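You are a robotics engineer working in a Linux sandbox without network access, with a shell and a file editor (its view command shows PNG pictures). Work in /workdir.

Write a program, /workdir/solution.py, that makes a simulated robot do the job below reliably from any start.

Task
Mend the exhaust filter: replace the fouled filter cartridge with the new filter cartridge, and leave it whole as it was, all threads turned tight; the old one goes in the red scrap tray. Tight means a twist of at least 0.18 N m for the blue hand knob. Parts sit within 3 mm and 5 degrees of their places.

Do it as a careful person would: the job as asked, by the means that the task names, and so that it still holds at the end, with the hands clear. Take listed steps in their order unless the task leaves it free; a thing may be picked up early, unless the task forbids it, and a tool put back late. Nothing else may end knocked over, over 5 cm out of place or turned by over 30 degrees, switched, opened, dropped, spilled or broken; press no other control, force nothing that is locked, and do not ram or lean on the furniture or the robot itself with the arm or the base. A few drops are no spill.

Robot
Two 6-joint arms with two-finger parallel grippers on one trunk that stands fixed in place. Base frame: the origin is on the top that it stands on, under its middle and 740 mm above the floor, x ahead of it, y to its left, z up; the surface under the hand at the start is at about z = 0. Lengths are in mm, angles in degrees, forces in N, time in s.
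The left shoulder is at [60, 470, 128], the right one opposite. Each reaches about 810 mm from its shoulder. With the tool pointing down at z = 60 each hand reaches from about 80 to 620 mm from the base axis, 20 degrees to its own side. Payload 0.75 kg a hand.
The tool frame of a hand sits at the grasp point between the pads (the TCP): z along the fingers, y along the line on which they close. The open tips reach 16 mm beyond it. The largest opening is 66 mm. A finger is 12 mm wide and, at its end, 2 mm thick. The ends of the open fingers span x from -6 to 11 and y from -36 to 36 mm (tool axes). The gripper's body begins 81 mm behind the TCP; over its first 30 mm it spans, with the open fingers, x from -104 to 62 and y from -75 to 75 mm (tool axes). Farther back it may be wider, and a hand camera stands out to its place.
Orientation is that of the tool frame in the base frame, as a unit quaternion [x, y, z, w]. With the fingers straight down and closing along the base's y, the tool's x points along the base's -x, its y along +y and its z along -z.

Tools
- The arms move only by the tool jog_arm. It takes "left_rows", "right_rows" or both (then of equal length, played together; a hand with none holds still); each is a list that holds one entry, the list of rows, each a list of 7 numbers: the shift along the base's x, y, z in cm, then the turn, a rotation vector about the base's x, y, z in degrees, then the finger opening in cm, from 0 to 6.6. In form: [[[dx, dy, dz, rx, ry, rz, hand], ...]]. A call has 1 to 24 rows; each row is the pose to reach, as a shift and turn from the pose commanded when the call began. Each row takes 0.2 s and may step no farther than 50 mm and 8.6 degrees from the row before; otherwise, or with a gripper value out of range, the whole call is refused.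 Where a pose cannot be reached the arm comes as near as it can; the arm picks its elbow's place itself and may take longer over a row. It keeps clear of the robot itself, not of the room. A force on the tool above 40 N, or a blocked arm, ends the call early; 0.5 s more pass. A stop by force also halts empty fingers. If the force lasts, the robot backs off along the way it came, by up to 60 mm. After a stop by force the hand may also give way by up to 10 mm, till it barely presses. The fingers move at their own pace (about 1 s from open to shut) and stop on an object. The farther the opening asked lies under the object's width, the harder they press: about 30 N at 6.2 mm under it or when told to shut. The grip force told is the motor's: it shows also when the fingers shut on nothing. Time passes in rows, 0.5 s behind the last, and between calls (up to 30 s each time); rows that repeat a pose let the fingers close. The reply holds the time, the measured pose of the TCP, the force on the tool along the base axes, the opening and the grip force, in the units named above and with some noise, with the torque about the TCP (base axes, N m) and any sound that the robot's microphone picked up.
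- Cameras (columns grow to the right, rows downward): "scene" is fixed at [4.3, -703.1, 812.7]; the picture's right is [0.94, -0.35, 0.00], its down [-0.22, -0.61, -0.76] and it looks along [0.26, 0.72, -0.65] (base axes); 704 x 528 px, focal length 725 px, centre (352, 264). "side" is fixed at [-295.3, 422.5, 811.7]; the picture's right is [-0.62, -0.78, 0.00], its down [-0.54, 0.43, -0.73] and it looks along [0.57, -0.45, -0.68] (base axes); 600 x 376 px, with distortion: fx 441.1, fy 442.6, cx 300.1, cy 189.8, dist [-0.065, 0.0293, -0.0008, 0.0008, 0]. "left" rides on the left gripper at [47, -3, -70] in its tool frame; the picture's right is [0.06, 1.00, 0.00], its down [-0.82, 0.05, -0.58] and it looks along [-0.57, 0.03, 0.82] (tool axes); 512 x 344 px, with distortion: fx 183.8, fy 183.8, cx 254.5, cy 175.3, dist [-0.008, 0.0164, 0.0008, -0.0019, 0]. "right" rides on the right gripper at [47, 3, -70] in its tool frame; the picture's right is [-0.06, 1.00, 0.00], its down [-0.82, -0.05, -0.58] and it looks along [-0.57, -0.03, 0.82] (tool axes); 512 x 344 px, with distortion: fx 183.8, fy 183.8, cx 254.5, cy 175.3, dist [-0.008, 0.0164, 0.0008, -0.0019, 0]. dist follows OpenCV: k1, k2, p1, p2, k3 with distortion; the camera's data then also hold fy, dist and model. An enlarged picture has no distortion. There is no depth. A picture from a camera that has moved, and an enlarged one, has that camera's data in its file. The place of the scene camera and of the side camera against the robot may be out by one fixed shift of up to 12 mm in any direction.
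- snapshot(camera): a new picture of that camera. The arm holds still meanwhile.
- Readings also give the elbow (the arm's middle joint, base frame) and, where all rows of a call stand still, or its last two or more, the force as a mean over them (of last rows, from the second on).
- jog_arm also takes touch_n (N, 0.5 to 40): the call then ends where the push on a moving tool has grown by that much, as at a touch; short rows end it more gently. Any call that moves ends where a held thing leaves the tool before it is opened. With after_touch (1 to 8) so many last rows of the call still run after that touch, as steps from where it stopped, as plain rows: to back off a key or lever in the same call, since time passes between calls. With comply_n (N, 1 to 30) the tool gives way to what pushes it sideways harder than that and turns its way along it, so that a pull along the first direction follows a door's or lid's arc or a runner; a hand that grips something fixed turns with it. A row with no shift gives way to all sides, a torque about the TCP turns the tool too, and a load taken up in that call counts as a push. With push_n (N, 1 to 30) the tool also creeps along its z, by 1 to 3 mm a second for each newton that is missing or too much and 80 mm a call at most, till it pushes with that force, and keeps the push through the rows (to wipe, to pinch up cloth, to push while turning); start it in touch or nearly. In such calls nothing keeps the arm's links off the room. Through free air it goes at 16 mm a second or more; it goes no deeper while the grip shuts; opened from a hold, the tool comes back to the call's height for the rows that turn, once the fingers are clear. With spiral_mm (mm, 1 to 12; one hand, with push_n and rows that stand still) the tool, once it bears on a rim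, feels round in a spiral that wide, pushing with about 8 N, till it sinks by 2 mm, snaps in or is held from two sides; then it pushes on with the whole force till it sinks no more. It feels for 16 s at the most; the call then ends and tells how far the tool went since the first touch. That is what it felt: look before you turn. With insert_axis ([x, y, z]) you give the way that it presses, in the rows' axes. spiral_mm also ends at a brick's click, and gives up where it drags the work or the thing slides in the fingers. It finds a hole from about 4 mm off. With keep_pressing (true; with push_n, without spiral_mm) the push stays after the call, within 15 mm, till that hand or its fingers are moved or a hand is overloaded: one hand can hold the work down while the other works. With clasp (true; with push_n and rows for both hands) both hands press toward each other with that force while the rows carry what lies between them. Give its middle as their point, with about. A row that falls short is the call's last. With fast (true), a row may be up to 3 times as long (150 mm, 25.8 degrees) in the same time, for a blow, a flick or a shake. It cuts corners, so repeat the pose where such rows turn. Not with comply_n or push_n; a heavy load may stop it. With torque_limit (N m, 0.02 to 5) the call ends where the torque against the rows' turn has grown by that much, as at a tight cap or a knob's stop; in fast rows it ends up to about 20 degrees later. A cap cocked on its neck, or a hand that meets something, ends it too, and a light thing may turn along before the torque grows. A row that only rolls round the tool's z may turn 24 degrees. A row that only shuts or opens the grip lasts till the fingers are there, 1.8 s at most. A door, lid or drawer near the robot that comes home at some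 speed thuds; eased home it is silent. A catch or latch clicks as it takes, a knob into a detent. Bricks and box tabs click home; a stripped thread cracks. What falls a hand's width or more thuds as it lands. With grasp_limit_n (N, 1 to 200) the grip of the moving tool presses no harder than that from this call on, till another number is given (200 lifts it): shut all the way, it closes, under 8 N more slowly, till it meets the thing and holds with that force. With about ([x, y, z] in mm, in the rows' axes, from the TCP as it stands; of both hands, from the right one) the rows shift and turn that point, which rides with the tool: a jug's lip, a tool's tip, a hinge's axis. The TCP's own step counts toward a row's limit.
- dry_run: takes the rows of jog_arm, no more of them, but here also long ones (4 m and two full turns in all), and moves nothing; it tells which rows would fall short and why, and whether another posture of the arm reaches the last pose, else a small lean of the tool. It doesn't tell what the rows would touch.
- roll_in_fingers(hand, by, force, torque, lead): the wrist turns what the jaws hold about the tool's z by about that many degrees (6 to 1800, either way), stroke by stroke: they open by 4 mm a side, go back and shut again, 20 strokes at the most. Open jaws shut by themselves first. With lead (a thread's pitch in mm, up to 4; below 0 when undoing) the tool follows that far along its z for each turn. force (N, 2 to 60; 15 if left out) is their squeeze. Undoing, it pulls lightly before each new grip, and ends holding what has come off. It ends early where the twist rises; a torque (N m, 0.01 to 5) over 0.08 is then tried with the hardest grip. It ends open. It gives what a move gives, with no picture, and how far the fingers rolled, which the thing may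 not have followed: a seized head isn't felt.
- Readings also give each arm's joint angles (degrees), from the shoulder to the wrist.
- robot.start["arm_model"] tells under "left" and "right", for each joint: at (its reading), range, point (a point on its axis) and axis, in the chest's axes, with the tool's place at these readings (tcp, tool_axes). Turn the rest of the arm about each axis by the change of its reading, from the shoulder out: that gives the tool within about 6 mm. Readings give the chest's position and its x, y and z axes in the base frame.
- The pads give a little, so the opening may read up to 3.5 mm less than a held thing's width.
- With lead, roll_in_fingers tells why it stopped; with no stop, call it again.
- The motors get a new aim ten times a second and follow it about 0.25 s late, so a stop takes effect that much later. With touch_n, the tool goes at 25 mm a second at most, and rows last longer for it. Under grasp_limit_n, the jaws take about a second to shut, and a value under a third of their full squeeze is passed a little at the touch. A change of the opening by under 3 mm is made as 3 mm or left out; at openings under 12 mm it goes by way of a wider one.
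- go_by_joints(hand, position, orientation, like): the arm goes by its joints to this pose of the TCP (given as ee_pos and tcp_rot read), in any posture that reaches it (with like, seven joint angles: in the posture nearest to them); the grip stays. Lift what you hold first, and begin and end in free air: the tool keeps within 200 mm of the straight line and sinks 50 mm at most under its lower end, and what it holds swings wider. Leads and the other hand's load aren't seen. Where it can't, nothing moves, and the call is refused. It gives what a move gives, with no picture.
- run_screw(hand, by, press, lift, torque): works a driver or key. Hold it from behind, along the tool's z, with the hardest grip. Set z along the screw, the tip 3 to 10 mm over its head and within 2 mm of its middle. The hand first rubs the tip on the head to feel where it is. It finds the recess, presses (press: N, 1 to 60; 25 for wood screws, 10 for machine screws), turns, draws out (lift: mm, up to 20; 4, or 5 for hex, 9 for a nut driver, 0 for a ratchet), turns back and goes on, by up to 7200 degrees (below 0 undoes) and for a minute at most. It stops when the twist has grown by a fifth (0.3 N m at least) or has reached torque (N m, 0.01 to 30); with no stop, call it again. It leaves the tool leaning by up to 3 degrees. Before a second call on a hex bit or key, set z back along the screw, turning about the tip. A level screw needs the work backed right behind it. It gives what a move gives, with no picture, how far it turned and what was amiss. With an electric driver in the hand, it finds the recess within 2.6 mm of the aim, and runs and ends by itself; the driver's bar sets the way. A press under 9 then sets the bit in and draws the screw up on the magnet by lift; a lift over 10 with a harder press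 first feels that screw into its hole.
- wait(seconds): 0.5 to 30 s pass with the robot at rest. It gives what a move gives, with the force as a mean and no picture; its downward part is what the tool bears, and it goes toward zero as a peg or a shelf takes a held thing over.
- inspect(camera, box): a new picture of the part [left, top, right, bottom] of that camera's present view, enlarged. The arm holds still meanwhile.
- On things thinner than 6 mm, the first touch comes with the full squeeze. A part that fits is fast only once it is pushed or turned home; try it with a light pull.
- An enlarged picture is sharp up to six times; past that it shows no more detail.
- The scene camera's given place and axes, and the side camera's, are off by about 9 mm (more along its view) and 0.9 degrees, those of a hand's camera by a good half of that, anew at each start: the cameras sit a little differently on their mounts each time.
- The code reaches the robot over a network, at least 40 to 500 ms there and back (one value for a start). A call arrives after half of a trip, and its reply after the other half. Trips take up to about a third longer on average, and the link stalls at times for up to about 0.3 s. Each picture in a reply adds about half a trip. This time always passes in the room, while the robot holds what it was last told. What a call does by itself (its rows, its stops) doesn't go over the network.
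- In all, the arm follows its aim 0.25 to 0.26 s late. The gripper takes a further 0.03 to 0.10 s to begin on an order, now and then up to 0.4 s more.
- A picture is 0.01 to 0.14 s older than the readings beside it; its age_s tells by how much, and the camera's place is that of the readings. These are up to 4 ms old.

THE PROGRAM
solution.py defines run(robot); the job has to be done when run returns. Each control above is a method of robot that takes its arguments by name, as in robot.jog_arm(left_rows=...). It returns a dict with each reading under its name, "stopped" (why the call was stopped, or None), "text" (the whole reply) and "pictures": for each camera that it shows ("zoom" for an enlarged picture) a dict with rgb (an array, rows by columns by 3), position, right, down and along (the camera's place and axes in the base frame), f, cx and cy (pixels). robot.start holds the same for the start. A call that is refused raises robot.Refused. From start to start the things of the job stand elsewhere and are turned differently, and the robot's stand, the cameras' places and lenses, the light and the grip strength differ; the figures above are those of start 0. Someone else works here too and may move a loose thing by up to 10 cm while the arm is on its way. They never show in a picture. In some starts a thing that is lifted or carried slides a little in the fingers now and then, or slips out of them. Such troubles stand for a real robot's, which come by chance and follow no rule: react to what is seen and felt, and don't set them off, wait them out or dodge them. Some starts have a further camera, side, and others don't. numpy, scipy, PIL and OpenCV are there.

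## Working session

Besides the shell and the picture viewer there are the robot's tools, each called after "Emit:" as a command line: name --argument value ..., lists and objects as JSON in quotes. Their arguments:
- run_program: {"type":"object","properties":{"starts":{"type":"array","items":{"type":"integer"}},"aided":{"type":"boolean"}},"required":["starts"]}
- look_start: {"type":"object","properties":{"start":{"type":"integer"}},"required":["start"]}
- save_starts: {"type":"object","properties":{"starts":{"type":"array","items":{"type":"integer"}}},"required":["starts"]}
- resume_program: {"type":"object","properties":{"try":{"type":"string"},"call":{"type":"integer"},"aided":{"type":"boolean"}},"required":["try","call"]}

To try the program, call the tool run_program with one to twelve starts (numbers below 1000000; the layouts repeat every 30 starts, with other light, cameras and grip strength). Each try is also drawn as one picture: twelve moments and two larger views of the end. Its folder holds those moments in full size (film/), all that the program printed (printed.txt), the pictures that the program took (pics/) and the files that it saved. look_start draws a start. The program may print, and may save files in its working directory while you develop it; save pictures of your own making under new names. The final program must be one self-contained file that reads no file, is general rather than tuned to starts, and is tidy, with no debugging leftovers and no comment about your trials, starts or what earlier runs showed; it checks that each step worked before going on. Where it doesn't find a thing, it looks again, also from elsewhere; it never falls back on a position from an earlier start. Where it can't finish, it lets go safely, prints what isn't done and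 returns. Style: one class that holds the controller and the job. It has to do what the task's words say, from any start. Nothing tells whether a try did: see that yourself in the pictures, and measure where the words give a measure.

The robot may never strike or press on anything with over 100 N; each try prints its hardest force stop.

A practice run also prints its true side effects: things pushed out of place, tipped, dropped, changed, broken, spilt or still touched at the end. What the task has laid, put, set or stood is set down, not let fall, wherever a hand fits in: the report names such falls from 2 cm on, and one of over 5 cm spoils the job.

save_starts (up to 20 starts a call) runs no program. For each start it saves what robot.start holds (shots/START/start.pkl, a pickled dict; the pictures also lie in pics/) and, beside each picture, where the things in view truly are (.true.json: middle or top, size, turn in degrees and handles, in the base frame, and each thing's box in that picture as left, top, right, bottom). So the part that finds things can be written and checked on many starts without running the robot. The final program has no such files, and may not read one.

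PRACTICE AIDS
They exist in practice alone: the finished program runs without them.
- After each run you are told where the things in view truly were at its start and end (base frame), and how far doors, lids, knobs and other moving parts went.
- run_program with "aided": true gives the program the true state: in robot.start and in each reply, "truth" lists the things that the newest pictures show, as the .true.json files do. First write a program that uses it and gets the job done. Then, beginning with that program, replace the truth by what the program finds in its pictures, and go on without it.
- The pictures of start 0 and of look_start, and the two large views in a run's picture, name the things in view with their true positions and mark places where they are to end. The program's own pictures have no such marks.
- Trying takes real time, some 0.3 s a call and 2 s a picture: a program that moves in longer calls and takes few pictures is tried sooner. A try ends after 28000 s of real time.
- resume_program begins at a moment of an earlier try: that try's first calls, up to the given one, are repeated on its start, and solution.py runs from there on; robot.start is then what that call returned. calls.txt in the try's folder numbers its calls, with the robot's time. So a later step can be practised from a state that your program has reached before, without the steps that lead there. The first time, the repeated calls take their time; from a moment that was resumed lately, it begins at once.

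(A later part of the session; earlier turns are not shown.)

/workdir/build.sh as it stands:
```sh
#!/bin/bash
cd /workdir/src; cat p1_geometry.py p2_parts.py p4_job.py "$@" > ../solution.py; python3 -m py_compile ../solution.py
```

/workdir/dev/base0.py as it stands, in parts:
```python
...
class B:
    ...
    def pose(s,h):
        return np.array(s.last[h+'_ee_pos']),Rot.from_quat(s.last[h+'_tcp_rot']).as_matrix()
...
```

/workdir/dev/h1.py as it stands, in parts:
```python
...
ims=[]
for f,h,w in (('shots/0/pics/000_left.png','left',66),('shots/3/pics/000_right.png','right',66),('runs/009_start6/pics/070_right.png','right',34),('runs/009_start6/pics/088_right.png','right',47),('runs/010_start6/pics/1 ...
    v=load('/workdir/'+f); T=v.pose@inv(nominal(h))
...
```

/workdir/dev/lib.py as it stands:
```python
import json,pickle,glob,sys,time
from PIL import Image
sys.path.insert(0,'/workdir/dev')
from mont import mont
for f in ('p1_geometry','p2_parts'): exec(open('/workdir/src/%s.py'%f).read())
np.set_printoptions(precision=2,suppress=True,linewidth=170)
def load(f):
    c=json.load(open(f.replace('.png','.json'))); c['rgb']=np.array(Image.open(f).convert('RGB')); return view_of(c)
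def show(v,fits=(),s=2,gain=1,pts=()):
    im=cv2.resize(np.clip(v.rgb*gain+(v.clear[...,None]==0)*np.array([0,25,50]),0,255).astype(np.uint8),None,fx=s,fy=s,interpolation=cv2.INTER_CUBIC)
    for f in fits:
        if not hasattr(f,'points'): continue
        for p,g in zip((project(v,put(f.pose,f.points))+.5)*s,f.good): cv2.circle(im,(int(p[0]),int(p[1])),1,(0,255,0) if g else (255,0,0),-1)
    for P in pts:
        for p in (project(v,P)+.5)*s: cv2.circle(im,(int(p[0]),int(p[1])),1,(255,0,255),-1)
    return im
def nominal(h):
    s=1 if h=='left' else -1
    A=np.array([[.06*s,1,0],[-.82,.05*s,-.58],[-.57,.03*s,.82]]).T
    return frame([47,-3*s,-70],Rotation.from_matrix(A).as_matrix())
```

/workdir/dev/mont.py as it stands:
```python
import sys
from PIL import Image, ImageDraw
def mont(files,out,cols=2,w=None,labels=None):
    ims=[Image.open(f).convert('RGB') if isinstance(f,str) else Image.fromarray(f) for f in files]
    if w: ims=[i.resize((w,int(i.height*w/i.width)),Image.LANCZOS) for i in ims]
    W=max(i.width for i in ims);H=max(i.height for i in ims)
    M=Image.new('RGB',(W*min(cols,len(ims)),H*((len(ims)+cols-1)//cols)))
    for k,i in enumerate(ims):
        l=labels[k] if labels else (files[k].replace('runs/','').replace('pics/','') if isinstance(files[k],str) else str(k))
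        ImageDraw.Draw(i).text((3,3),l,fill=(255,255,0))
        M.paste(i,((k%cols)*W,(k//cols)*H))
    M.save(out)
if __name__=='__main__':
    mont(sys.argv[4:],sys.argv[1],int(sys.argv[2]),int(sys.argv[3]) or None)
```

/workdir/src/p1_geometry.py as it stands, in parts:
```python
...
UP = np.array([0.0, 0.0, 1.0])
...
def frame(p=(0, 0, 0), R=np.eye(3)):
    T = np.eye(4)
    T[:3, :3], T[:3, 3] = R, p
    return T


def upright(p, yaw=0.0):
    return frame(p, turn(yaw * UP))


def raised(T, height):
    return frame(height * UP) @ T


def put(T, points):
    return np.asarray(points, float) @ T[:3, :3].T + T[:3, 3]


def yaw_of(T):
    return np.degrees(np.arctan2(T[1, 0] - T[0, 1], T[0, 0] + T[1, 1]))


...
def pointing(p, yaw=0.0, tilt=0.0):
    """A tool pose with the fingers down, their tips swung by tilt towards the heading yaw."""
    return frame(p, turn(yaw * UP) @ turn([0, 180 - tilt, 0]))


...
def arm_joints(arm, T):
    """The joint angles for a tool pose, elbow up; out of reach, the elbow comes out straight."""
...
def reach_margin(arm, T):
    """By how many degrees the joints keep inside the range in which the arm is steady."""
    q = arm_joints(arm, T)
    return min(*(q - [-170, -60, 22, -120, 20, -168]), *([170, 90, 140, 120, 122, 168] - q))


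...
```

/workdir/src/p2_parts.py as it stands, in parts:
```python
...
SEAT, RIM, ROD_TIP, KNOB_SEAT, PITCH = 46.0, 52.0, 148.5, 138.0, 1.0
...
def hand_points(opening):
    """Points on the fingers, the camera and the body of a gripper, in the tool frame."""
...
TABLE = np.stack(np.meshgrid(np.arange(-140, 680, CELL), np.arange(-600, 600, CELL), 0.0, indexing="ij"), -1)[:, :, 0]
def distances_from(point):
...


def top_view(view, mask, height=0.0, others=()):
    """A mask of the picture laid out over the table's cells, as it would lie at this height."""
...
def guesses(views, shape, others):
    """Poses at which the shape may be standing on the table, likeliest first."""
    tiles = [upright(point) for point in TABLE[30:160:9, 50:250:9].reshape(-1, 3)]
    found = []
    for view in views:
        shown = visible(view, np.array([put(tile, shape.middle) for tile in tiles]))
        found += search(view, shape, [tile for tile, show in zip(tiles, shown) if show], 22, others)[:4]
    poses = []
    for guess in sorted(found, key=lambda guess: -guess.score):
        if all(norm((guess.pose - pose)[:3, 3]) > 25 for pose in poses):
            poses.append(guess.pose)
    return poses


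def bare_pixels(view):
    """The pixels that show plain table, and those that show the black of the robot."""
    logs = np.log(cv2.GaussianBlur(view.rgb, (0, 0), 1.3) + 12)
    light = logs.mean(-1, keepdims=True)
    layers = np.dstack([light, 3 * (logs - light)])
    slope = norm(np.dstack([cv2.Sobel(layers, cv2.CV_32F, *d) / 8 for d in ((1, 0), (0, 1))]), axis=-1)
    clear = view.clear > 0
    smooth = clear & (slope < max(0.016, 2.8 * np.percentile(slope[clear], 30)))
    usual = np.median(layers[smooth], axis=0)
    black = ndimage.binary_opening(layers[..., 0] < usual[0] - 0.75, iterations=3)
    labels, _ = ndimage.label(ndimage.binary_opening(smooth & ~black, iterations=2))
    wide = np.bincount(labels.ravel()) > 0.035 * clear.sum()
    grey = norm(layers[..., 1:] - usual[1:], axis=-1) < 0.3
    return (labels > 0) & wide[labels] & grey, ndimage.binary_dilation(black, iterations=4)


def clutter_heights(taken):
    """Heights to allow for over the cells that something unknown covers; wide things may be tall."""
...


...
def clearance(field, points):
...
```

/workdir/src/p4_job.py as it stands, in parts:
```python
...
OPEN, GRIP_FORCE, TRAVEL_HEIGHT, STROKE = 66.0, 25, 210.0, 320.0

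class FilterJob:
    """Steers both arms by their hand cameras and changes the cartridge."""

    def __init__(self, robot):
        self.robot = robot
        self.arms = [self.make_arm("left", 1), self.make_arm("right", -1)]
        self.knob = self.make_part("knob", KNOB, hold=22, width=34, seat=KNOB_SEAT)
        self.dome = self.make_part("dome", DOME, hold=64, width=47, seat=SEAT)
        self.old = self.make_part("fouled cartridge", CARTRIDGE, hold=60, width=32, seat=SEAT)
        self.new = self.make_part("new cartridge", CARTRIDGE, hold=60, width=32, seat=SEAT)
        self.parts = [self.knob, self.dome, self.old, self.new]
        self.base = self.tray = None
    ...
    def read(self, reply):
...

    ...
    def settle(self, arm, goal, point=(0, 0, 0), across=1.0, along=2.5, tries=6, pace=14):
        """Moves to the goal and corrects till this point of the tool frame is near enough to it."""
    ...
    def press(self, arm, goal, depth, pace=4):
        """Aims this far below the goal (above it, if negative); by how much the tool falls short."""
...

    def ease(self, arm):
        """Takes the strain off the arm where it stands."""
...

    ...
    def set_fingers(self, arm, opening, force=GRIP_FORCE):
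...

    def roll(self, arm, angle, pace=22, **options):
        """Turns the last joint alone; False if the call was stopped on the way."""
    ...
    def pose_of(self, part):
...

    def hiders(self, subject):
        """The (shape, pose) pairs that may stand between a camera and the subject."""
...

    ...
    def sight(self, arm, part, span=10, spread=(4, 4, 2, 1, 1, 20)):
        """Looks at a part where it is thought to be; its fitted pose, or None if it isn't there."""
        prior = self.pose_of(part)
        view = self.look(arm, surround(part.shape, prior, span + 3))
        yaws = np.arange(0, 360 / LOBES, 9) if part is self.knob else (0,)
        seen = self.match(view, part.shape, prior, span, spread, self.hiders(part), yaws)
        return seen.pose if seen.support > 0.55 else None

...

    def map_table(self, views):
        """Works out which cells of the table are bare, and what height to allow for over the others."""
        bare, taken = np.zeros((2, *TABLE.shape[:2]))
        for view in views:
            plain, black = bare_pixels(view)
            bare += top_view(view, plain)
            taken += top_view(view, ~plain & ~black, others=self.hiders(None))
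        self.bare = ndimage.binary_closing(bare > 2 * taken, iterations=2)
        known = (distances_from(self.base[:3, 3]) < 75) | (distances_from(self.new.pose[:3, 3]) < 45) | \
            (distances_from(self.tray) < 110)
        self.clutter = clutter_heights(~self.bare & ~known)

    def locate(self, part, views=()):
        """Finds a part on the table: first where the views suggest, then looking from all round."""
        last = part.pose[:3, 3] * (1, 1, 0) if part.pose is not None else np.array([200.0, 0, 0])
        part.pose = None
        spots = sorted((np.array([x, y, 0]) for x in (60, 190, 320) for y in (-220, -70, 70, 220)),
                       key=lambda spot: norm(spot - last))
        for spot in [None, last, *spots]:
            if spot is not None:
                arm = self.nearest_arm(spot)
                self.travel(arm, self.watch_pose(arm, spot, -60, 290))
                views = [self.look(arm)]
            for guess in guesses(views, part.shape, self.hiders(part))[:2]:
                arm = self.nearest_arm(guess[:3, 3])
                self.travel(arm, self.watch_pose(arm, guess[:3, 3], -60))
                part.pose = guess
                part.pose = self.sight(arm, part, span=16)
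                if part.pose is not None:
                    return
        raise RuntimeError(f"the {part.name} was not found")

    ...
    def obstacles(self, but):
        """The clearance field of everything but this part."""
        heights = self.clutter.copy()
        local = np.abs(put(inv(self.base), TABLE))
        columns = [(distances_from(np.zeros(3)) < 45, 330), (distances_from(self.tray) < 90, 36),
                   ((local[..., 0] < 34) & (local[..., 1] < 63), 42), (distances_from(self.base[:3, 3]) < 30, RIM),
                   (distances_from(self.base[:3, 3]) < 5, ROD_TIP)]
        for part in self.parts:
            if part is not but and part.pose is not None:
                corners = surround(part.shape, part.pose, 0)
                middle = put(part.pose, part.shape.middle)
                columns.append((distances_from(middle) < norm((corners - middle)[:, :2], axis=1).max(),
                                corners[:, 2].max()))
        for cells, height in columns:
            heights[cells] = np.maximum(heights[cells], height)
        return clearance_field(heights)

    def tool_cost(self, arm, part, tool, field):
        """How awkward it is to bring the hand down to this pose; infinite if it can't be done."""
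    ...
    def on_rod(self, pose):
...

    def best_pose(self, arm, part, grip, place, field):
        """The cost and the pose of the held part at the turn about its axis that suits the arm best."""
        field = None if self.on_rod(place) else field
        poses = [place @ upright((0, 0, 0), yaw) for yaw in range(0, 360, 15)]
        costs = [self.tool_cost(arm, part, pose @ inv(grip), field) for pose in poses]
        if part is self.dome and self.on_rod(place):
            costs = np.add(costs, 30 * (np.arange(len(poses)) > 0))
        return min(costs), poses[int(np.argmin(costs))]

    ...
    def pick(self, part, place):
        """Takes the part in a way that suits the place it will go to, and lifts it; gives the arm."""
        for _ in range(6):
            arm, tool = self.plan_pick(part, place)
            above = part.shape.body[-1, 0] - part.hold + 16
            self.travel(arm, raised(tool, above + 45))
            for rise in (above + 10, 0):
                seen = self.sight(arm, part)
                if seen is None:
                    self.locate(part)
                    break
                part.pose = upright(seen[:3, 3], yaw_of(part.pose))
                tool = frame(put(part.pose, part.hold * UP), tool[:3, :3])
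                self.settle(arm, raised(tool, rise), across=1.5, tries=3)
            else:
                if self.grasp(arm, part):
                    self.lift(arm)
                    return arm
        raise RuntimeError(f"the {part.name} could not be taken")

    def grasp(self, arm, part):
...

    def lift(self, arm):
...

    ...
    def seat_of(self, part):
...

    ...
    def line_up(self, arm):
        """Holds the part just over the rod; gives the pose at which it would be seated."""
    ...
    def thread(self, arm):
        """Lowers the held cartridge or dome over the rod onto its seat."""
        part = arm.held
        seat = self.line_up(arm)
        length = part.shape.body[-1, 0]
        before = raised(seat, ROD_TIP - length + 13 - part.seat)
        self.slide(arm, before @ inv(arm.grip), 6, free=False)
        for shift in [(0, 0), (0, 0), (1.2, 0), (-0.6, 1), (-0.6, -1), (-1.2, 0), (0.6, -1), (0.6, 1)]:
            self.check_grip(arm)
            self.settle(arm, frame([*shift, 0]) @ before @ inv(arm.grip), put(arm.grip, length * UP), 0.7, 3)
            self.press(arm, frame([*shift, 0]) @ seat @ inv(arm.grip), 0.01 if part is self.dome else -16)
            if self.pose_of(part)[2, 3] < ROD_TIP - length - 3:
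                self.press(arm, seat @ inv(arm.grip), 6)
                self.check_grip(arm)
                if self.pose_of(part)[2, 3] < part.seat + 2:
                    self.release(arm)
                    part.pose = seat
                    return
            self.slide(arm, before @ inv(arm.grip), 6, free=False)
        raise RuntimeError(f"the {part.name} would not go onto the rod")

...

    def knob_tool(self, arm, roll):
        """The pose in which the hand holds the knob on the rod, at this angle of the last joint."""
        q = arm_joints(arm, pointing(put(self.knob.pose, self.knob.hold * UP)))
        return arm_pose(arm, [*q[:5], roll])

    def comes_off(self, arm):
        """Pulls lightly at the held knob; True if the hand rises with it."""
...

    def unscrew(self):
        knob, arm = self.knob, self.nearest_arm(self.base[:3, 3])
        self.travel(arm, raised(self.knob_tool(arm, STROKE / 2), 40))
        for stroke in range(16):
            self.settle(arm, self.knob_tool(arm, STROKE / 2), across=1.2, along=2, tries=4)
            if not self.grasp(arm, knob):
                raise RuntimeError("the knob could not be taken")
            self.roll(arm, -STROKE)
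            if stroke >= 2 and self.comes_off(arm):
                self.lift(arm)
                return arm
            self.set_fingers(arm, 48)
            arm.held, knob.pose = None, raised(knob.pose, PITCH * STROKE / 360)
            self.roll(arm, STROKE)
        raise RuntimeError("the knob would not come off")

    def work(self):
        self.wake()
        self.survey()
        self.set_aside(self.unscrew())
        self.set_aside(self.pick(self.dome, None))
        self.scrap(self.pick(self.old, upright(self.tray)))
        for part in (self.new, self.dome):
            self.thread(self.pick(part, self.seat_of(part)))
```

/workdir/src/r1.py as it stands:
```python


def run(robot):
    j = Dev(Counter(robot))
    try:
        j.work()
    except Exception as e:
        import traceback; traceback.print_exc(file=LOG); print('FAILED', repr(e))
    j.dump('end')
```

```bash
cd /workdir; cut -c1-150 runs/016_start2/log.txt | grep -v '^    \|^  File'
```

```text
left [-0.09  0.89 -0.8   0.28 -2.1  -0.9 ] [-5.74  0.34  3.35 -0.29  0.11 -0.02]
right [-1.01  0.09 -0.54 -0.48  0.76  1.8 ] [ 2.34 -0.08  0.49 -0.05 -0.3  -0.01]
base [ 291.26 -124.88] res [2.  1.  0.2 1.3 0.5 1.3 1.5 3.  1.8 1.5 0.2 2.4 2.2 0.8 2.3 0.7]
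LOCATE  call 32 t 90 new cartridge
  v13 CARTRIDGE sup 0.84 d [-3.13 -1.01  1.85 -0.32 -1.01 -0.12] at [287.4 -32.2   1.9]
UNSCREW  call 36 t 122
  settle True 3 [ 0.03 -0.26  0.56  0.18 -0.19  0.02] z 160
  width 33.3
  settle True 1 [-0.26 -0.15 -0.72  0.07 -0.42 -0.07] z 161
  width 34.3
  settle True 1 [-0.16  0.14  0.98 -0.1   0.17  0.09] z 162
  width 34.0
  press -9 short 8.8 [ 0.1  -0.02  0.23] F [ -0.2  -2.  -30.8] foot [ 290.23 -125.39  140.24]
  settle True 1 [ 0.83  0.01  0.5   0.02 -0.17  0.02] z 163
  width 34.0
  press -9 short 8.9 [-0.   -0.02  0.11] F [  1.6   0.5 -22.2] foot [ 290.34 -124.53  140.87]
  settle True 1 [ 0.22 -0.18  0.3  -0.01  0.24  0.18] z 164
  width 34.0
  press -9 short 8.8 [-0.   -0.01  0.21] F [  0.6   1.  -23.5] foot [ 290.43 -124.54  141.45]
  settle True 1 [-0.68 -0.96 -0.87 -0.16 -0.31  0.19] z 164
  width 33.7
  press -9 short 8.9 [-0.   -0.01  0.11] F [ -1.2  -1.  -23.4] foot [ 290.63 -124.55  143.02]
  settle True 1 [ 0.64  0.99  1.53 -0.17  0.26  0.03] z 165
  width 34.3
  press -9 short 0.5 [-0.04 -0.36  8.52] F [-0.6  0.7 -4. ] foot [ 290.1  -125.32  153.86]
  v14 KNOB sup 0.96 d [ 1.61  0.73  2.39  2.42 -1.4   8.27] at [ 292.2 -124.1  190.2]
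SET_ASIDE  call 84 t 232 right
  v15 KNOB sup 0.99 d [ 0.84 -0.09  0.5  -0.02 -0.65  0.43] at [ 146.9 -127.5   42.6]
  settle False 3 [ 1.33  0.65 -0.04 -0.18  0.04  0.12] z 31
  press 4 short 4.7 [0.22 1.03 0.71] F [ 0.2 -2.9 19.5] foot [ 148.27 -122.93    0.71]
PICK  call 95 t 259 dome
  plan dome right [ 291.26 -124.88  110.  ] tilt 0 yaw -0
  v16 DOME sup 0.82 d [-0.84  0.18  3.19  0.02  0.09 -0.24] at [ 290.3 -124.7   49.2]
  settle True 1 [ 1.34  0.19  0.98  0.06 -0.34  0.22] z 167
  v17 DOME sup 0.63 d [-0.48  0.29  0.25 -0.45  0.41 -0.02] at [ 289.5 -124.7   49.4]
  settle True 3 [0.9  0.22 1.43 0.28 0.02 0.26] z 113
  width 47.6
  v18 DOME sup 0.73 d [ 1.2   0.7  -0.27  0.12 -0.46  0.05] at [ 292.3 -123.4  160.1]
SET_ASIDE  call 107 t 282 right
  v19 DOME sup 0.76 d [ 0.09 -0.02  0.21 -0.   -0.09 -0.02] at [ 154.1 -242.2   39.1]
  settle False 3 [ 1.82  1.01  2.63 -0.32 -0.48 -0.17] z 78
  press 4 short 5.6 [1.23 2.22 1.56] F [-0.7 -3.5 15.3] foot [ 157.91 -236.97    1.55]
PICK  call 116 t 298 fouled cartridge
  plan fouled cartridge left [ 291.26 -124.88  106.  ] tilt 40 yaw -45
  v20 CARTRIDGE sup 0.80 d [-0.9   3.79 -0.75 -0.02 -0.15  0.02] at [ 290.5 -121.1   45.2]
  settle False 4 [ 0.38  0.37  1.2  -0.13  0.11 -0.2 ] z 145
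  v21 CARTRIDGE sup 0.71 d [-1.15  0.78  0.47 -0.13 -0.58 -0.01] at [ 289.7 -120.4   45.7]
  settle False 4 [-0.07  1.57 -0.93 -0.37  0.51 -0.09] z 106
  width 30.3
  v22 CARTRIDGE sup 0.75 d [-0.79 -1.39 -0.42 -1.2  -2.26 -0.04] at [ 289.4 -121.1  159.5]
SCRAP  call 134 t 333 left
  v23 CARTRIDGE sup 0.82 d [-0.11 -0.01 -0.   -0.05  0.19 -0.05] at [314.6 161.2  43.6]
  settle False 3 [-0.73 -1.85  0.18  0.36  0.    0.17] z 74
  press 4 short 3.8 [ 0.41 -0.48 -0.19] F [-1.5 -0.5  6.2] foot [314.58 156.86   3.82]
  press 8 short 7.8 [ 1.18 -1.07 -0.25] F [-5.5  2.9 15. ] foot [315.95 156.39   3.77]
PICK  call 144 t 351 new cartridge
  plan new cartridge right [286.35 -31.83  61.85] tilt 0 yaw 90
  v24 CARTRIDGE sup 0.67 d [ 0.89  1.67  0.32  1.77  0.26 -0.18] at [288.1 -29.4   2.2]
  settle False 4 [ 0.65  0.3   1.44  0.03  0.09 -0.04] z 102
  v25 CARTRIDGE sup 0.75 d [-0.93 -1.3   0.48  0.59 -0.03 -0.02] at [287.2 -30.3   2.7]
  settle True 1 [ 0.71  0.19  0.08  0.02  0.08 -0.25] z 63
  width 30.6
  v26 CARTRIDGE sup 0.60 d [ 0.45  0.94 -0.22  2.65 -0.09  0.09] at [288.2 -25.9 166.2]
THREAD  call 158 t 382 right
  v27 BASE sup 0.89 d [-0.    0.34  0.55 -0.02 -0.09  0.03] at [ 291.4 -124.6    0.5]
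  v28 CARTRIDGE sup 0.64 d [ 0.71  0.36  0.02  0.29 -0.   -0.08] at [ 291.3 -125.5  155.9]
  settle True 1 [-0.26  0.7  -0.54 -0.06  0.19 -0.  ] z 214
  v29 CARTRIDGE sup 0.61 d [ 0.28 -0.01 -0.03  0.12 -0.14 -0.07] at [ 290.4 -125.2   89.3]
  settle True 3 [ 0.19 -0.3  -1.24  0.09  0.1   0.01] z 146
  press -16 short 2.0 [-0.87  0.17 14.  ] F [0.8 2.5 2.9] foot [ 290.36 -124.23   60.54]
  press 6 short 6.4 [0.26 0.65 0.36] F [-0.6 -1.7 16.8] foot [ 291.95 -123.4    46.92]
  v30 CARTRIDGE sup 0.69 d [-1.03  0.29  1.34  0.23 -0.35 -0.07] at [ 291.1 -123.3   48.3]
  v31 CARTRIDGE sup 0.72 d [ 0.11 -0.04  0.45 -0.08 -0.12 -0.03] at [ 291.7 -124.6   86. ]
  settle True 1 [ 0.05  0.3  -1.41 -0.16  0.36  0.13] z 145
  press -16 short 0.5 [-0.8  -0.07 15.55] F [1.8 2.1 2.8] foot [ 290.41 -124.44   62.09]
  press 6 short 6.9 [-0.46  0.72  0.91] F [-1.5 -1.8 17.6] foot [ 291.08 -123.31   47.45]
  v32 CARTRIDGE sup 0.68 d [ 0.07  0.26  0.93  0.37 -0.39  0.02] at [ 291.4 -123.3   48.4]
  v33 CARTRIDGE sup 0.74 d [ 0.28 -0.01  0.73  0.02 -0.    0.04] at [ 291.5 -124.5   87.9]
  settle True 2 [ 0.24  0.18 -0.17  0.05 -0.07  0.03] z 145
  press -16 short 2.4 [-1.39  0.07 13.56] F [0.  0.4 2.3] foot [ 290.64 -124.42   60.11]
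  press 6 short 6.8 [-0.26  0.47  0.83] F [-0.8 -1.4 16.6] foot [ 291.25 -123.68   47.38]
  v34 CARTRIDGE sup 0.70 d [ 0.09  0.51  0.52  0.41 -0.26 -0.02] at [ 291.6 -123.3   47.9]
PICK  call 187 t 430 dome
  plan dome right [ 158.15 -236.96   64.  ] tilt 0 yaw -0
  v35 DOME sup 0.66 d [ 0.11 -1.56  2.94 -0.27 -0.81  0.05] at [ 158.9 -238.7    2.9]
  settle True 2 [-0.28 -1.17 -1.62  0.12  0.17 -0.13] z 121
  v36 DOME sup 0.69 d [-1.06  0.88  0.31 -0.23 -0.92 -0.03] at [ 158.6 -238.     3.3]
  settle True 1 [ 1.38  0.24  1.1  -0.48 -0.01 -0.21] z 67
  width 47.6
  v37 DOME sup 0.85 d [-1.45 -0.36 -0.38  0.23 -0.36  0.02] at [ 158.2 -235.2  163.9]
THREAD  call 198 t 451 right
  v38 BASE sup 0.97 d [ 0.17  0.39  0.4   0.   -0.14 -0.02] at [ 291.7 -124.5    0.4]
  v39 DOME sup 0.83 d [ 0.26  0.25  0.59  0.06 -0.16 -0.12] at [ 292.2 -126.   159. ]
  settle True 2 [-0.65  0.31 -2.18  0.3  -0.04  0.02] z 221
  v40 DOME sup 0.79 d [ 0.08  0.27 -0.25  0.1  -0.17 -0.02] at [ 288.6 -123.9   69.5]
  settle True 3 [ 0.41 -0.16 -0.6   0.25 -0.02  0.01] z 135
  press 0 short 2.1 [-0.11  0.57  2.05] F [-1.3 -0.1  8.6] foot [ 291.35 -124.19   48.46]
  press 6 short 6.8 [-0.01  0.88  0.84] F [-1.4 -1.4 14.6] foot [ 291.58 -123.62   47.24]
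  v41 DOME sup 0.79 d [-0.29  0.11  1.68 -0.15  0.44 -0.36] at [ 290.9 -123.6   48.9]
  v42 DOME sup 0.58 d [-0.33  0.16  0.59 -0.03 -0.62  0.11] at [ 292.1 -124.8   67.6]
  settle True 2 [ 0.35 -0.21 -1.7   0.25  0.26  0.  ] z 133
  press 0 short 7.6 [-0.44  0.19  7.64] F [-1.8  0.5  6.9] foot [ 291.47 -123.82   54.02]
  v43 DOME sup 0.76 d [ 0.91  0.12  0.6   0.32 -1.51 -0.02] at [ 295.3 -124.3   73.1]
  settle True 2 [ 0.41 -0.31  0.61  0.03  0.05  0.11] z 133
  press 0 short 1.7 [-1.54  1.35  1.65] F [ 0.5 -0.3  8.4] foot [ 290.92 -123.16   48.07]
  press 6 short 7.0 [0.06 0.86 1.04] F [-0.5  1.1 14.8] foot [ 291.95 -123.15   47.43]
  v44 DOME sup 0.84 d [-0.41  0.4   1.64 -0.39 -0.01 -0.49] at [ 291.5 -123.1   49.1]
  v45 DOME sup 0.74 d [ 0.11  0.27  0.53  0.25 -0.57 -0.  ] at [ 292.1 -123.1   68.5]
  settle True 1 [-0.26 -0.13  0.25 -0.03  0.04 -0.02] z 132
  press 0 short 2.5 [0.18 0.12 2.5 ] F [0.2 0.4 8.3] foot [ 291.35 -123.34   48.89]
  press 6 short 6.8 [-0.13  1.13  0.79] F [-0.5  0.3 15.5] foot [ 291.9  -122.83   47.17]
  v46 DOME sup 0.73 d [ 0.26  0.6   1.7   0.22 -0.91  0.17] at [ 292.9 -122.1   48.9]
  v47 DOME sup 0.73 d [-0.66 -0.14  0.62 -0.52  1.02 -0.03] at [ 290.1 -124.7   69. ]
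  settle True 2 [ 0.53 -0.34 -0.24 -0.08  0.03 -0.01] z 130
  press 0 short 2.4 [-0.51  1.27  2.4 ] F [1.5 1.8 6.1] foot [ 290.91 -123.77   48.78]
  press 6 short 7.3 [-0.5   0.78  1.29] F [-0.1  1.1 14.4] foot [ 291.76 -122.78   47.66]
  v48 DOME sup 0.77 d [-0.08  0.14  1.09 -0.79  0.29 -0.28] at [ 291.4 -123.3   48.7]
  v49 DOME sup 0.75 d [-0.11  0.38  0.45  0.24  0.06 -0.14] at [ 290.4 -123.2   69.2]
  settle True 3 [ 0.25  0.2   1.38 -0.18 -0.44  0.11] z 130
  press 0 short 2.3 [-0.36  0.45  2.25] F [3.1 5.2 4.8] foot [ 290.36 -123.64   48.63]
  press 6 short 7.7 [-1.75  0.86  1.75] F [ 1.1  2.4 14.6] foot [ 290.16 -123.23   48.13]
  v50 DOME sup 0.73 d [ 0.04 -0.02  0.83 -0.42  0.6  -0.13] at [ 289.7 -123.6   49. ]
  v51 DOME sup 0.74 d [0.03 0.74 0.15 1.04 1.24 0.19] at [ 289.1 -126.8   68.1]
  settle True 2 [ 0.06 -0.43 -0.    0.12 -0.26  0.28] z 129
  press 0 short 2.9 [-1.11  1.35  2.84] F [0.  1.4 0.8] foot [ 291.56 -123.7    49.22]
  press 6 short 7.8 [-0.3   0.86  1.84] F [-0.7 -0.5 14.2] foot [ 291.89 -123.07   48.21]
  v52 DOME sup 0.68 d [-0.07  0.03  0.57 -0.62  0.87 -0.23] at [ 291.1 -123.5   48.8]
  v53 DOME sup 0.81 d [-0.13  0.4   0.28  0.45 -0.96  0.04] at [ 294.3 -123.8   71. ]
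  settle True 1 [ 0.45  0.45  1.43 -0.36 -0.4  -0.29] z 129
  press 0 short 5.1 [-0.78 -0.38  5.11] F [-1.9 -0.7 14.5] foot [ 291.33 -123.72   51.51]
  press 6 short 8.3 [0.12 0.74 2.29] F [-0.2 -0.4 14.6] foot [ 292.   -123.29   48.68]
  v54 DOME sup 0.40 d [-1.38 -0.11  0.32 -0.36  0.92 -0.03] at [ 289.9 -123.7   49. ]
Traceback (most recent call last):
LookupError: the dome has slipped
```

```bash
cd /workdir; python3 dev/mont.py v/a.png 3 512 runs/016_start2/o0{16,17,18,21,24,26,27,29,30,38,41,54}.jpg
```

```text
(no output)
```

View /workdir/v/a.png

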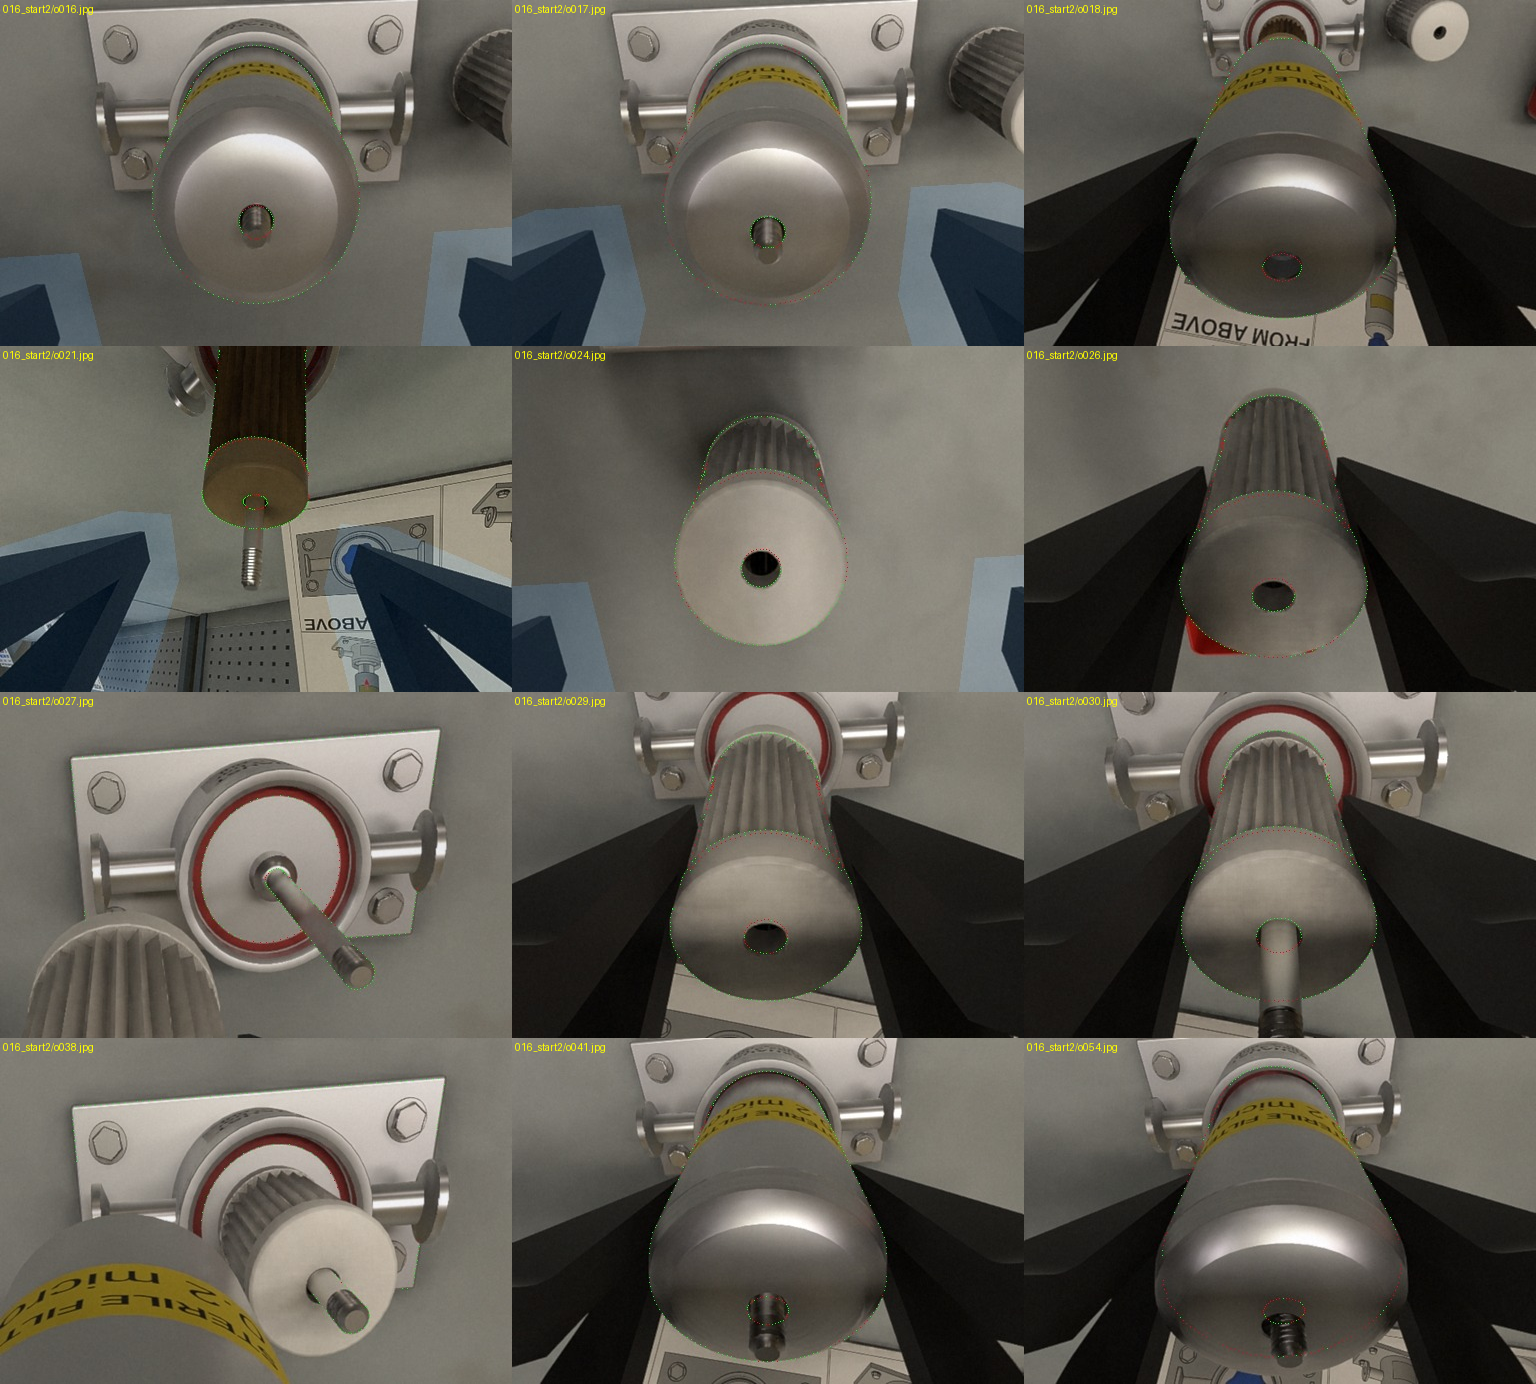

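```bash
cd /workdir; cat >> dev/lib.py <<'E'
exec(open('/workdir/src/p4_job.py').read())
def state(run,name='end'):
    f=sorted(glob.glob('/workdir/runs/%s/state_%s_*.pkl'%(run,name.split(':')[0])),key=lambda s:int(s.split('_')[-1][:-4]))[int((name+':-1').split(':')[1])]
    j=FilterJob.__new__(FilterJob); j.__dict__.update(pickle.load(open(f,'rb'))); return j
def mapim(j,s=1.7):
    im=np.zeros((*j.clutter.shape,3),np.uint8); im[...,1]=j.bare*110; im[...,0]=(j.clutter>0)*120; im[...,2]=j.clutter*0.9
    for p in j.parts:
        if p.pose is not None: im[distances_from(p.pose[:3,3])<p.shape.body[:,1].max()]=255
    return cv2.resize(im[::-1,::-1],None,fx=s,fy=s,interpolation=cv2.INTER_NEAREST)
def matched(f):
    d=Record(**pickle.load(open(f,'rb'))); d.rgb=d.rgb.astype(np.float32); d.size=np.array(d.rgb.shape[1::-1]); d.file=f; return d
E
cat > dev/h3.py <<'E'
from lib import *
j=state('016_start4'); f=j.obstacles(j.new)
print(j.new.pose[:3,3], j.base[:3,3])
for tilt in (0,16,32):
  for a in j.arms[:1]:
    print(tilt,[ (y,round(min(reach_margin(a,T),reach_margin(a,raised(T,165)))),round(clearance(f,put(T,hand_points(66))))) for y in range(-180,180,30) for T in [pointing(put(j.new.pose,60*UP),y,tilt)]])
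mont([mapim(j,2.5),'/workdir/runs/016_start4/pics/'+sorted(x for x in __import__('os').listdir('/workdir/runs/016_start4/pics') if x.endswith('left.png'))[1]],'/workdir/v/a.png',2,750,labels=['',''])
E
cd dev; python3 h3.py
```

```text
[273.    40.86   0.1 ] [279.86  32.1    0.  ]
0 [(-180, 21, 0), (-150, 21, 0), (-120, 21, 0), (-90, 21, 1), (-60, 21, 3), (-30, 21, 2), (0, 21, 0), (30, 21, 0), (60, 21, 0), (90, 14, 1), (120, -8, 3), (150, 21, 2)]
16 [(-180, 10, 0), (-150, 23, 0), (-120, 34, 0), (-90, 30, 1), (-60, 27, 2), (-30, 32, 2), (0, 32, 0), (30, 20, 0), (60, 6, 0), (90, -10, 0), (120, -22, 2), (150, -6, 2)]
32 [(-180, -3, 0), (-150, 24, 0), (-120, 33, 0), (-90, 12, 0), (-60, 2, 2), (-30, 17, 1), (0, 38, 0), (30, 18, 0), (60, -22, 0), (90, -22, 1), (120, -24, 2), (150, -22, 2)]
```

View /workdir/v/a.png

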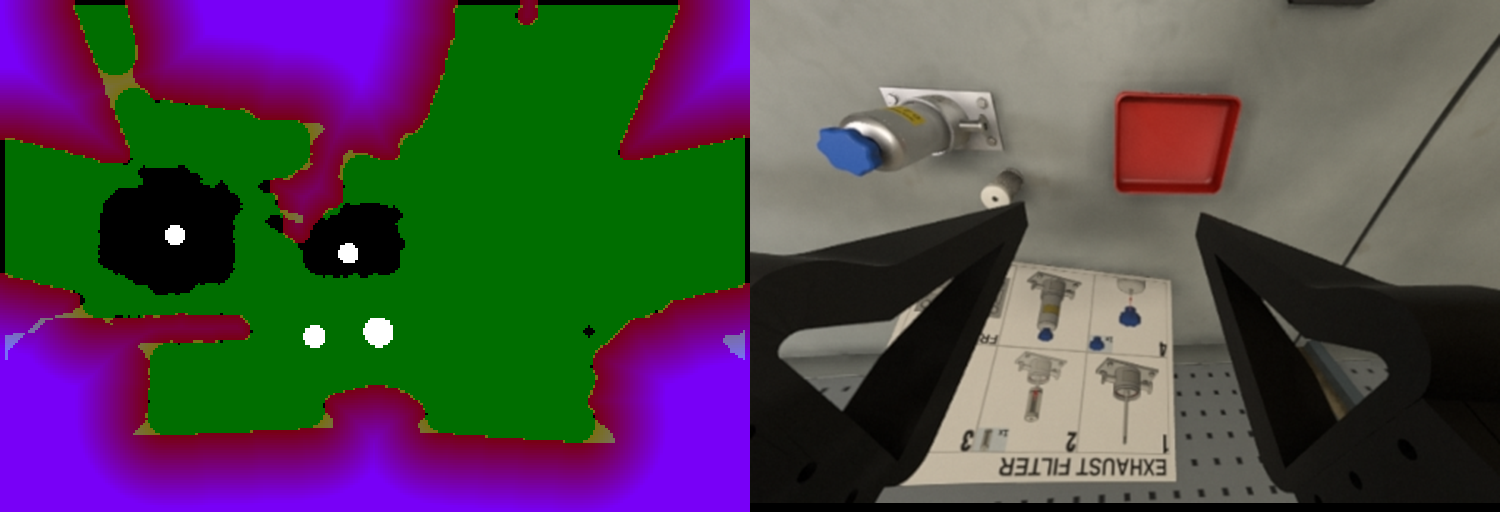

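```bash
cd /workdir; python3 - <<'E'
s=open('src/p4_job.py').read()
a=s.index('    def map_table('); b=s.index('    def locate(')
s=s[:a]+'''    def map_table(self, views):
        """Works out which cells of the table are bare, and what height to allow for over the others."""
        bare, taken = np.zeros((2, *TABLE.shape[:2]))
        for view in views:
            plain, black = bare_pixels(view)
            bare += top_view(view, plain)
            taken += top_view(view, ~plain & ~black, others=self.hiders(None))
        self.bare = ndimage.binary_closing(bare > 2 * taken, iterations=2)
        known = (distances_from(self.base[:3, 3]) < 75) | (distances_from(self.new.pose[:3, 3]) < 50) | \\
            (distances_from(self.tray) < 110) | (distances_from(np.zeros(3)) < 80)
        self.clutter = clutter_heights(~self.bare & ~known & ((taken > 0) | (TABLE[..., 0] > 300)))

    def has_room(self, part, pose):
        """Whether the part could be at this pose without being inside the mast, the filter or another part."""
        middle = put(pose, part.shape.middle)
        x, y, _ = np.abs(put(inv(self.base), middle))
        others = [put(other.pose, other.shape.middle) for other in self.parts
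                  if other is not part and other.pose is not None]
        return (x > 40 or y > 68) and norm(middle[:2]) > 45 and all(norm((middle - o)[:2]) > 25 for o in others)

'''+s[b:]
s=s.replace('''            for guess in guesses(views, part.shape, self.hiders(part))[:2]:''','''            for guess in [g for g in guesses(views, part.shape, self.hiders(part)) if self.has_room(part, g)][:2]:''')
s=s.replace('''        columns = [(distances_from(np.zeros(3)) < 45, 330), (distances_from(self.tray) < 90, 36),''','''        columns = [*((distances_from(arm.shoulder) < 100, 330) for arm in self.arms),
                   (distances_from(np.zeros(3)) < 45, 330), (distances_from(self.tray) < 90, 36),''')
s=s.replace("part.seat + 2:","part.seat + 4.5:")
s=s.replace('''        field = None if self.on_rod(place) else field
''','''        field = None if self.on_rod(place) else field
        if part is self.knob and self.on_rod(place):
            pose = upright(place[:3, 3], yaw_of(self.knob_tool(arm, place, -STROKE / 2) @ grip))
            return self.tool_cost(arm, part, pose @ inv(grip), None), pose
''')
s=s.replace('''    def knob_tool(self, arm, roll):
        """The pose in which the hand holds the knob on the rod, at this angle of the last joint."""
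        q = arm_joints(arm, pointing(put(self.knob.pose, self.knob.hold * UP)))''','''    def knob_tool(self, arm, pose, roll):
        """The tool pose that holds the knob at its pose, at this angle of the last joint."""
        q = arm_joints(arm, pointing(put(pose, self.knob.hold * UP)))''')
s=s.replace("self.knob_tool(arm, STROKE / 2)","self.knob_tool(arm, knob.pose, STROKE / 2)")
s=s.replace('''                self.lift(arm)
                return arm
            self.set_fingers(arm, 48)''','''                self.strokes = stroke + 1
                self.lift(arm)
                return arm
            self.set_fingers(arm, 48)''')
s=s.replace('''    def work(self):''','''    def start_thread(self, arm):
        """Sets the held knob on the rod and turns it till the thread holds it."""
        for shift in SHIFTS:
            seat = frame([*shift, 0]) @ self.line_up(arm)
            tool = raised(seat, ROD_TIP - 3.5 - KNOB_SEAT) @ inv(arm.grip)
            self.settle(arm, raised(tool, 8), arm.grip[:3, 3], 0.7, 2)
            self.press(arm, tool, 5)
            self.roll(arm, STROKE, 15)
            self.ease(arm)
            if not self.comes_off(arm):
                self.knob.pose = upright([*seat[:2, 3], self.pose_of(self.knob)[2, 3]])
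                return
        raise RuntimeError("the knob's thread would not take")

    def regrip(self, arm):
        self.set_fingers(arm, 48)
        arm.held = None
        self.roll(arm, -STROKE / 2 - arm.q[5] - arm.offsets[5])
        self.settle(arm, self.knob_tool(arm, self.knob.pose, -STROKE / 2), across=1.2, along=2, tries=4)
        if not self.grasp(arm, self.knob):
            raise RuntimeError("the knob could not be taken")

    def screw(self, arm):
        self.start_thread(arm)
        for _ in range(self.strokes - 3):
            self.regrip(arm)
            self.roll(arm, STROKE)
            self.knob.pose = raised(self.knob.pose, -PITCH * STROKE / 360)
        self.tighten(arm)

    def tighten(self, arm):
        pass

    def work(self):''')
s+='''        self.screw(self.pick(self.knob, self.seat_of(self.knob)))
'''
s=s.replace("for shift in [(0, 0), (0, 0), (1.2, 0), (-0.6, 1), (-0.6, -1), (-1.2, 0), (0.6, -1), (0.6, 1)]:","for shift in SHIFTS:")
s=s.replace("\n\n\nclass FilterJob","\nSHIFTS = [(0, 0), (0, 0), (1.2, 0), (-0.6, 1), (-0.6, -1), (-1.2, 0), (0.6, -1), (0.6, 1)]\n\n\nclass FilterJob")
s=s.replace("seen.support > 0.55 else None","seen.support > 0.5 else None")
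open('src/p4_job.py','w').write(s)
s=open('src/p2_parts.py').read()
s=s.replace("ndimage.binary_opening(smooth & ~black, iterations=2))","ndimage.binary_opening(smooth & ~black, iterations=2, border_value=1))")
s=s.replace("22, others)[:4]","22, others)[:10]")
open('src/p2_parts.py','w').write(s)
E
./build.sh d1.py r1.py
```

```text
(no output)
```

Emit:
run_program --starts '[0,1,4,6]'

```text
start 0: the program ran to its end; ended at 259 s after 109 calls; force stops 0; side effects: none; picture: runs/017_start0/film.png
truly, at the start (base frame, mm): new filter cartridge middle [181.0, -83.0, 37.0], turned 89.0 degrees; steel filter dome middle [285.0, 30.0, 92.0], turned -90.0 degrees; blue hand knob middle [285.0, 30.0, 150.0], turned -90.0 degrees; scrap top [305.0, 315.0, 4.0], turned -90.0 degrees; red scrap tray middle [305.0, 315.0, 18.0], turned -90.0 degrees; filter leaflet middle [588.0, 97.0, 133.0], turned -77.0 degrees
truly, at the end (base frame, mm): new filter cartridge middle [181.0, -83.0, 37.0], turned 89.0 degrees; steel filter dome middle [285.0, 30.0, 92.0], turned -90.0 degrees; blue hand knob middle [349.0, -29.0, 13.0], turned 26.0 degrees; scrap top [305.0, 315.0, 4.0], turned -90.0 degrees; filter leaflet middle [588.0, 97.0, 133.0], turned -77.0 degrees; red scrap tray middle [305.0, 315.0, 18.0], turned -90.0 degrees
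FAILED RuntimeError('the knob could not be taken')

start 1: the program ran to its end; ended at 182 s after 78 calls; force stops 0; side effects: none; picture: runs/017_start1/film.png
truly, at the start (base frame, mm): new filter cartridge middle [55.0, -68.0, 37.0], turned 166.0 degrees; steel filter dome middle [235.0, -20.0, 92.0], turned -90.0 degrees; blue hand knob middle [235.0, -20.0, 150.0], turned -90.0 degrees; scrap top [255.0, 265.0, 4.0], turned -90.0 degrees; filter leaflet middle [419.0, -165.0, 133.0], turned -87.0 degrees; red scrap tray middle [255.0, 265.0, 18.0], turned -90.0 degrees
truly, at the end (base frame, mm): new filter cartridge middle [55.0, -68.0, 37.0], turned 166.0 degrees; steel filter dome middle [235.0, -20.0, 92.0], turned -90.0 degrees; blue hand knob middle [235.0, -20.0, 155.0], turned 61.0 degrees; scrap top [255.0, 265.0, 4.0], turned -90.0 degrees; filter leaflet middle [419.0, -165.0, 133.0], turned -87.0 degrees; red scrap tray middle [255.0, 265.0, 18.0], turned -90.0 degrees
FAILED LookupError('the knob has slipped')

start 4: the program ran to its end; ended at 483 s after 270 calls; force stops 0; side effects: wf knob is still touched; picture: runs/017_start4/film.png
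truly, at the start (base frame, mm): new filter cartridge middle [358.0, 94.0, 37.0], turned -144.0 degrees; steel filter dome middle [285.0, 30.0, 92.0], turned -90.0 degrees; blue hand knob middle [285.0, 30.0, 150.0], turned -90.0 degrees; scrap top [305.0, 315.0, 4.0], turned -90.0 degrees; red scrap tray middle [305.0, 315.0, 18.0], turned -90.0 degrees; filter leaflet middle [610.0, 127.0, 133.0], turned -99.0 degrees
truly, at the end (base frame, mm): new filter cartridge middle [285.0, 30.0, 83.0], turned 169.0 degrees; steel filter dome middle [285.0, 31.0, 92.0], turned -78.0 degrees; blue hand knob middle [285.0, 30.0, 152.0], turned -159.0 degrees; fouled filter cartridge middle [310.0, 317.0, 41.0], turned -94.0 degrees; scrap top [305.0, 315.0, 4.0], turned -90.0 degrees; red scrap tray middle [305.0, 315.0, 18.0], turned -90.0 degrees; filter leaflet middle [610.0, 127.0, 133.0], turned -99.0 degrees

start 6: the program ran to its end; ended at 466 s after 253 calls; force stops 0; side effects: wf knob is still touched; picture: runs/017_start6/film.png
truly, at the start (base frame, mm): new filter cartridge middle [161.0, -214.0, 37.0], turned -103.0 degrees; steel filter dome middle [185.0, -70.0, 92.0], turned -90.0 degrees; blue hand knob middle [185.0, -70.0, 150.0], turned -90.0 degrees; scrap top [205.0, 215.0, 4.0], turned -90.0 degrees; filter leaflet middle [529.0, -61.0, 133.0], turned -97.0 degrees; red scrap tray middle [205.0, 215.0, 18.0], turned -90.0 degrees
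truly, at the end (base frame, mm): new filter cartridge middle [185.0, -70.0, 83.0], turned -104.0 degrees; steel filter dome middle [185.0, -69.0, 92.0], turned -89.0 degrees; blue hand knob middle [185.0, -70.0, 152.0], turned 109.0 degrees; fouled filter cartridge middle [206.0, 220.0, 41.0], turned -30.0 degrees; scrap top [205.0, 215.0, 4.0], turned -90.0 degrees; red scrap tray middle [205.0, 215.0, 18.0], turned -90.0 degrees; filter leaflet middle [529.0, -61.0, 133.0], turned -97.0 degrees
```

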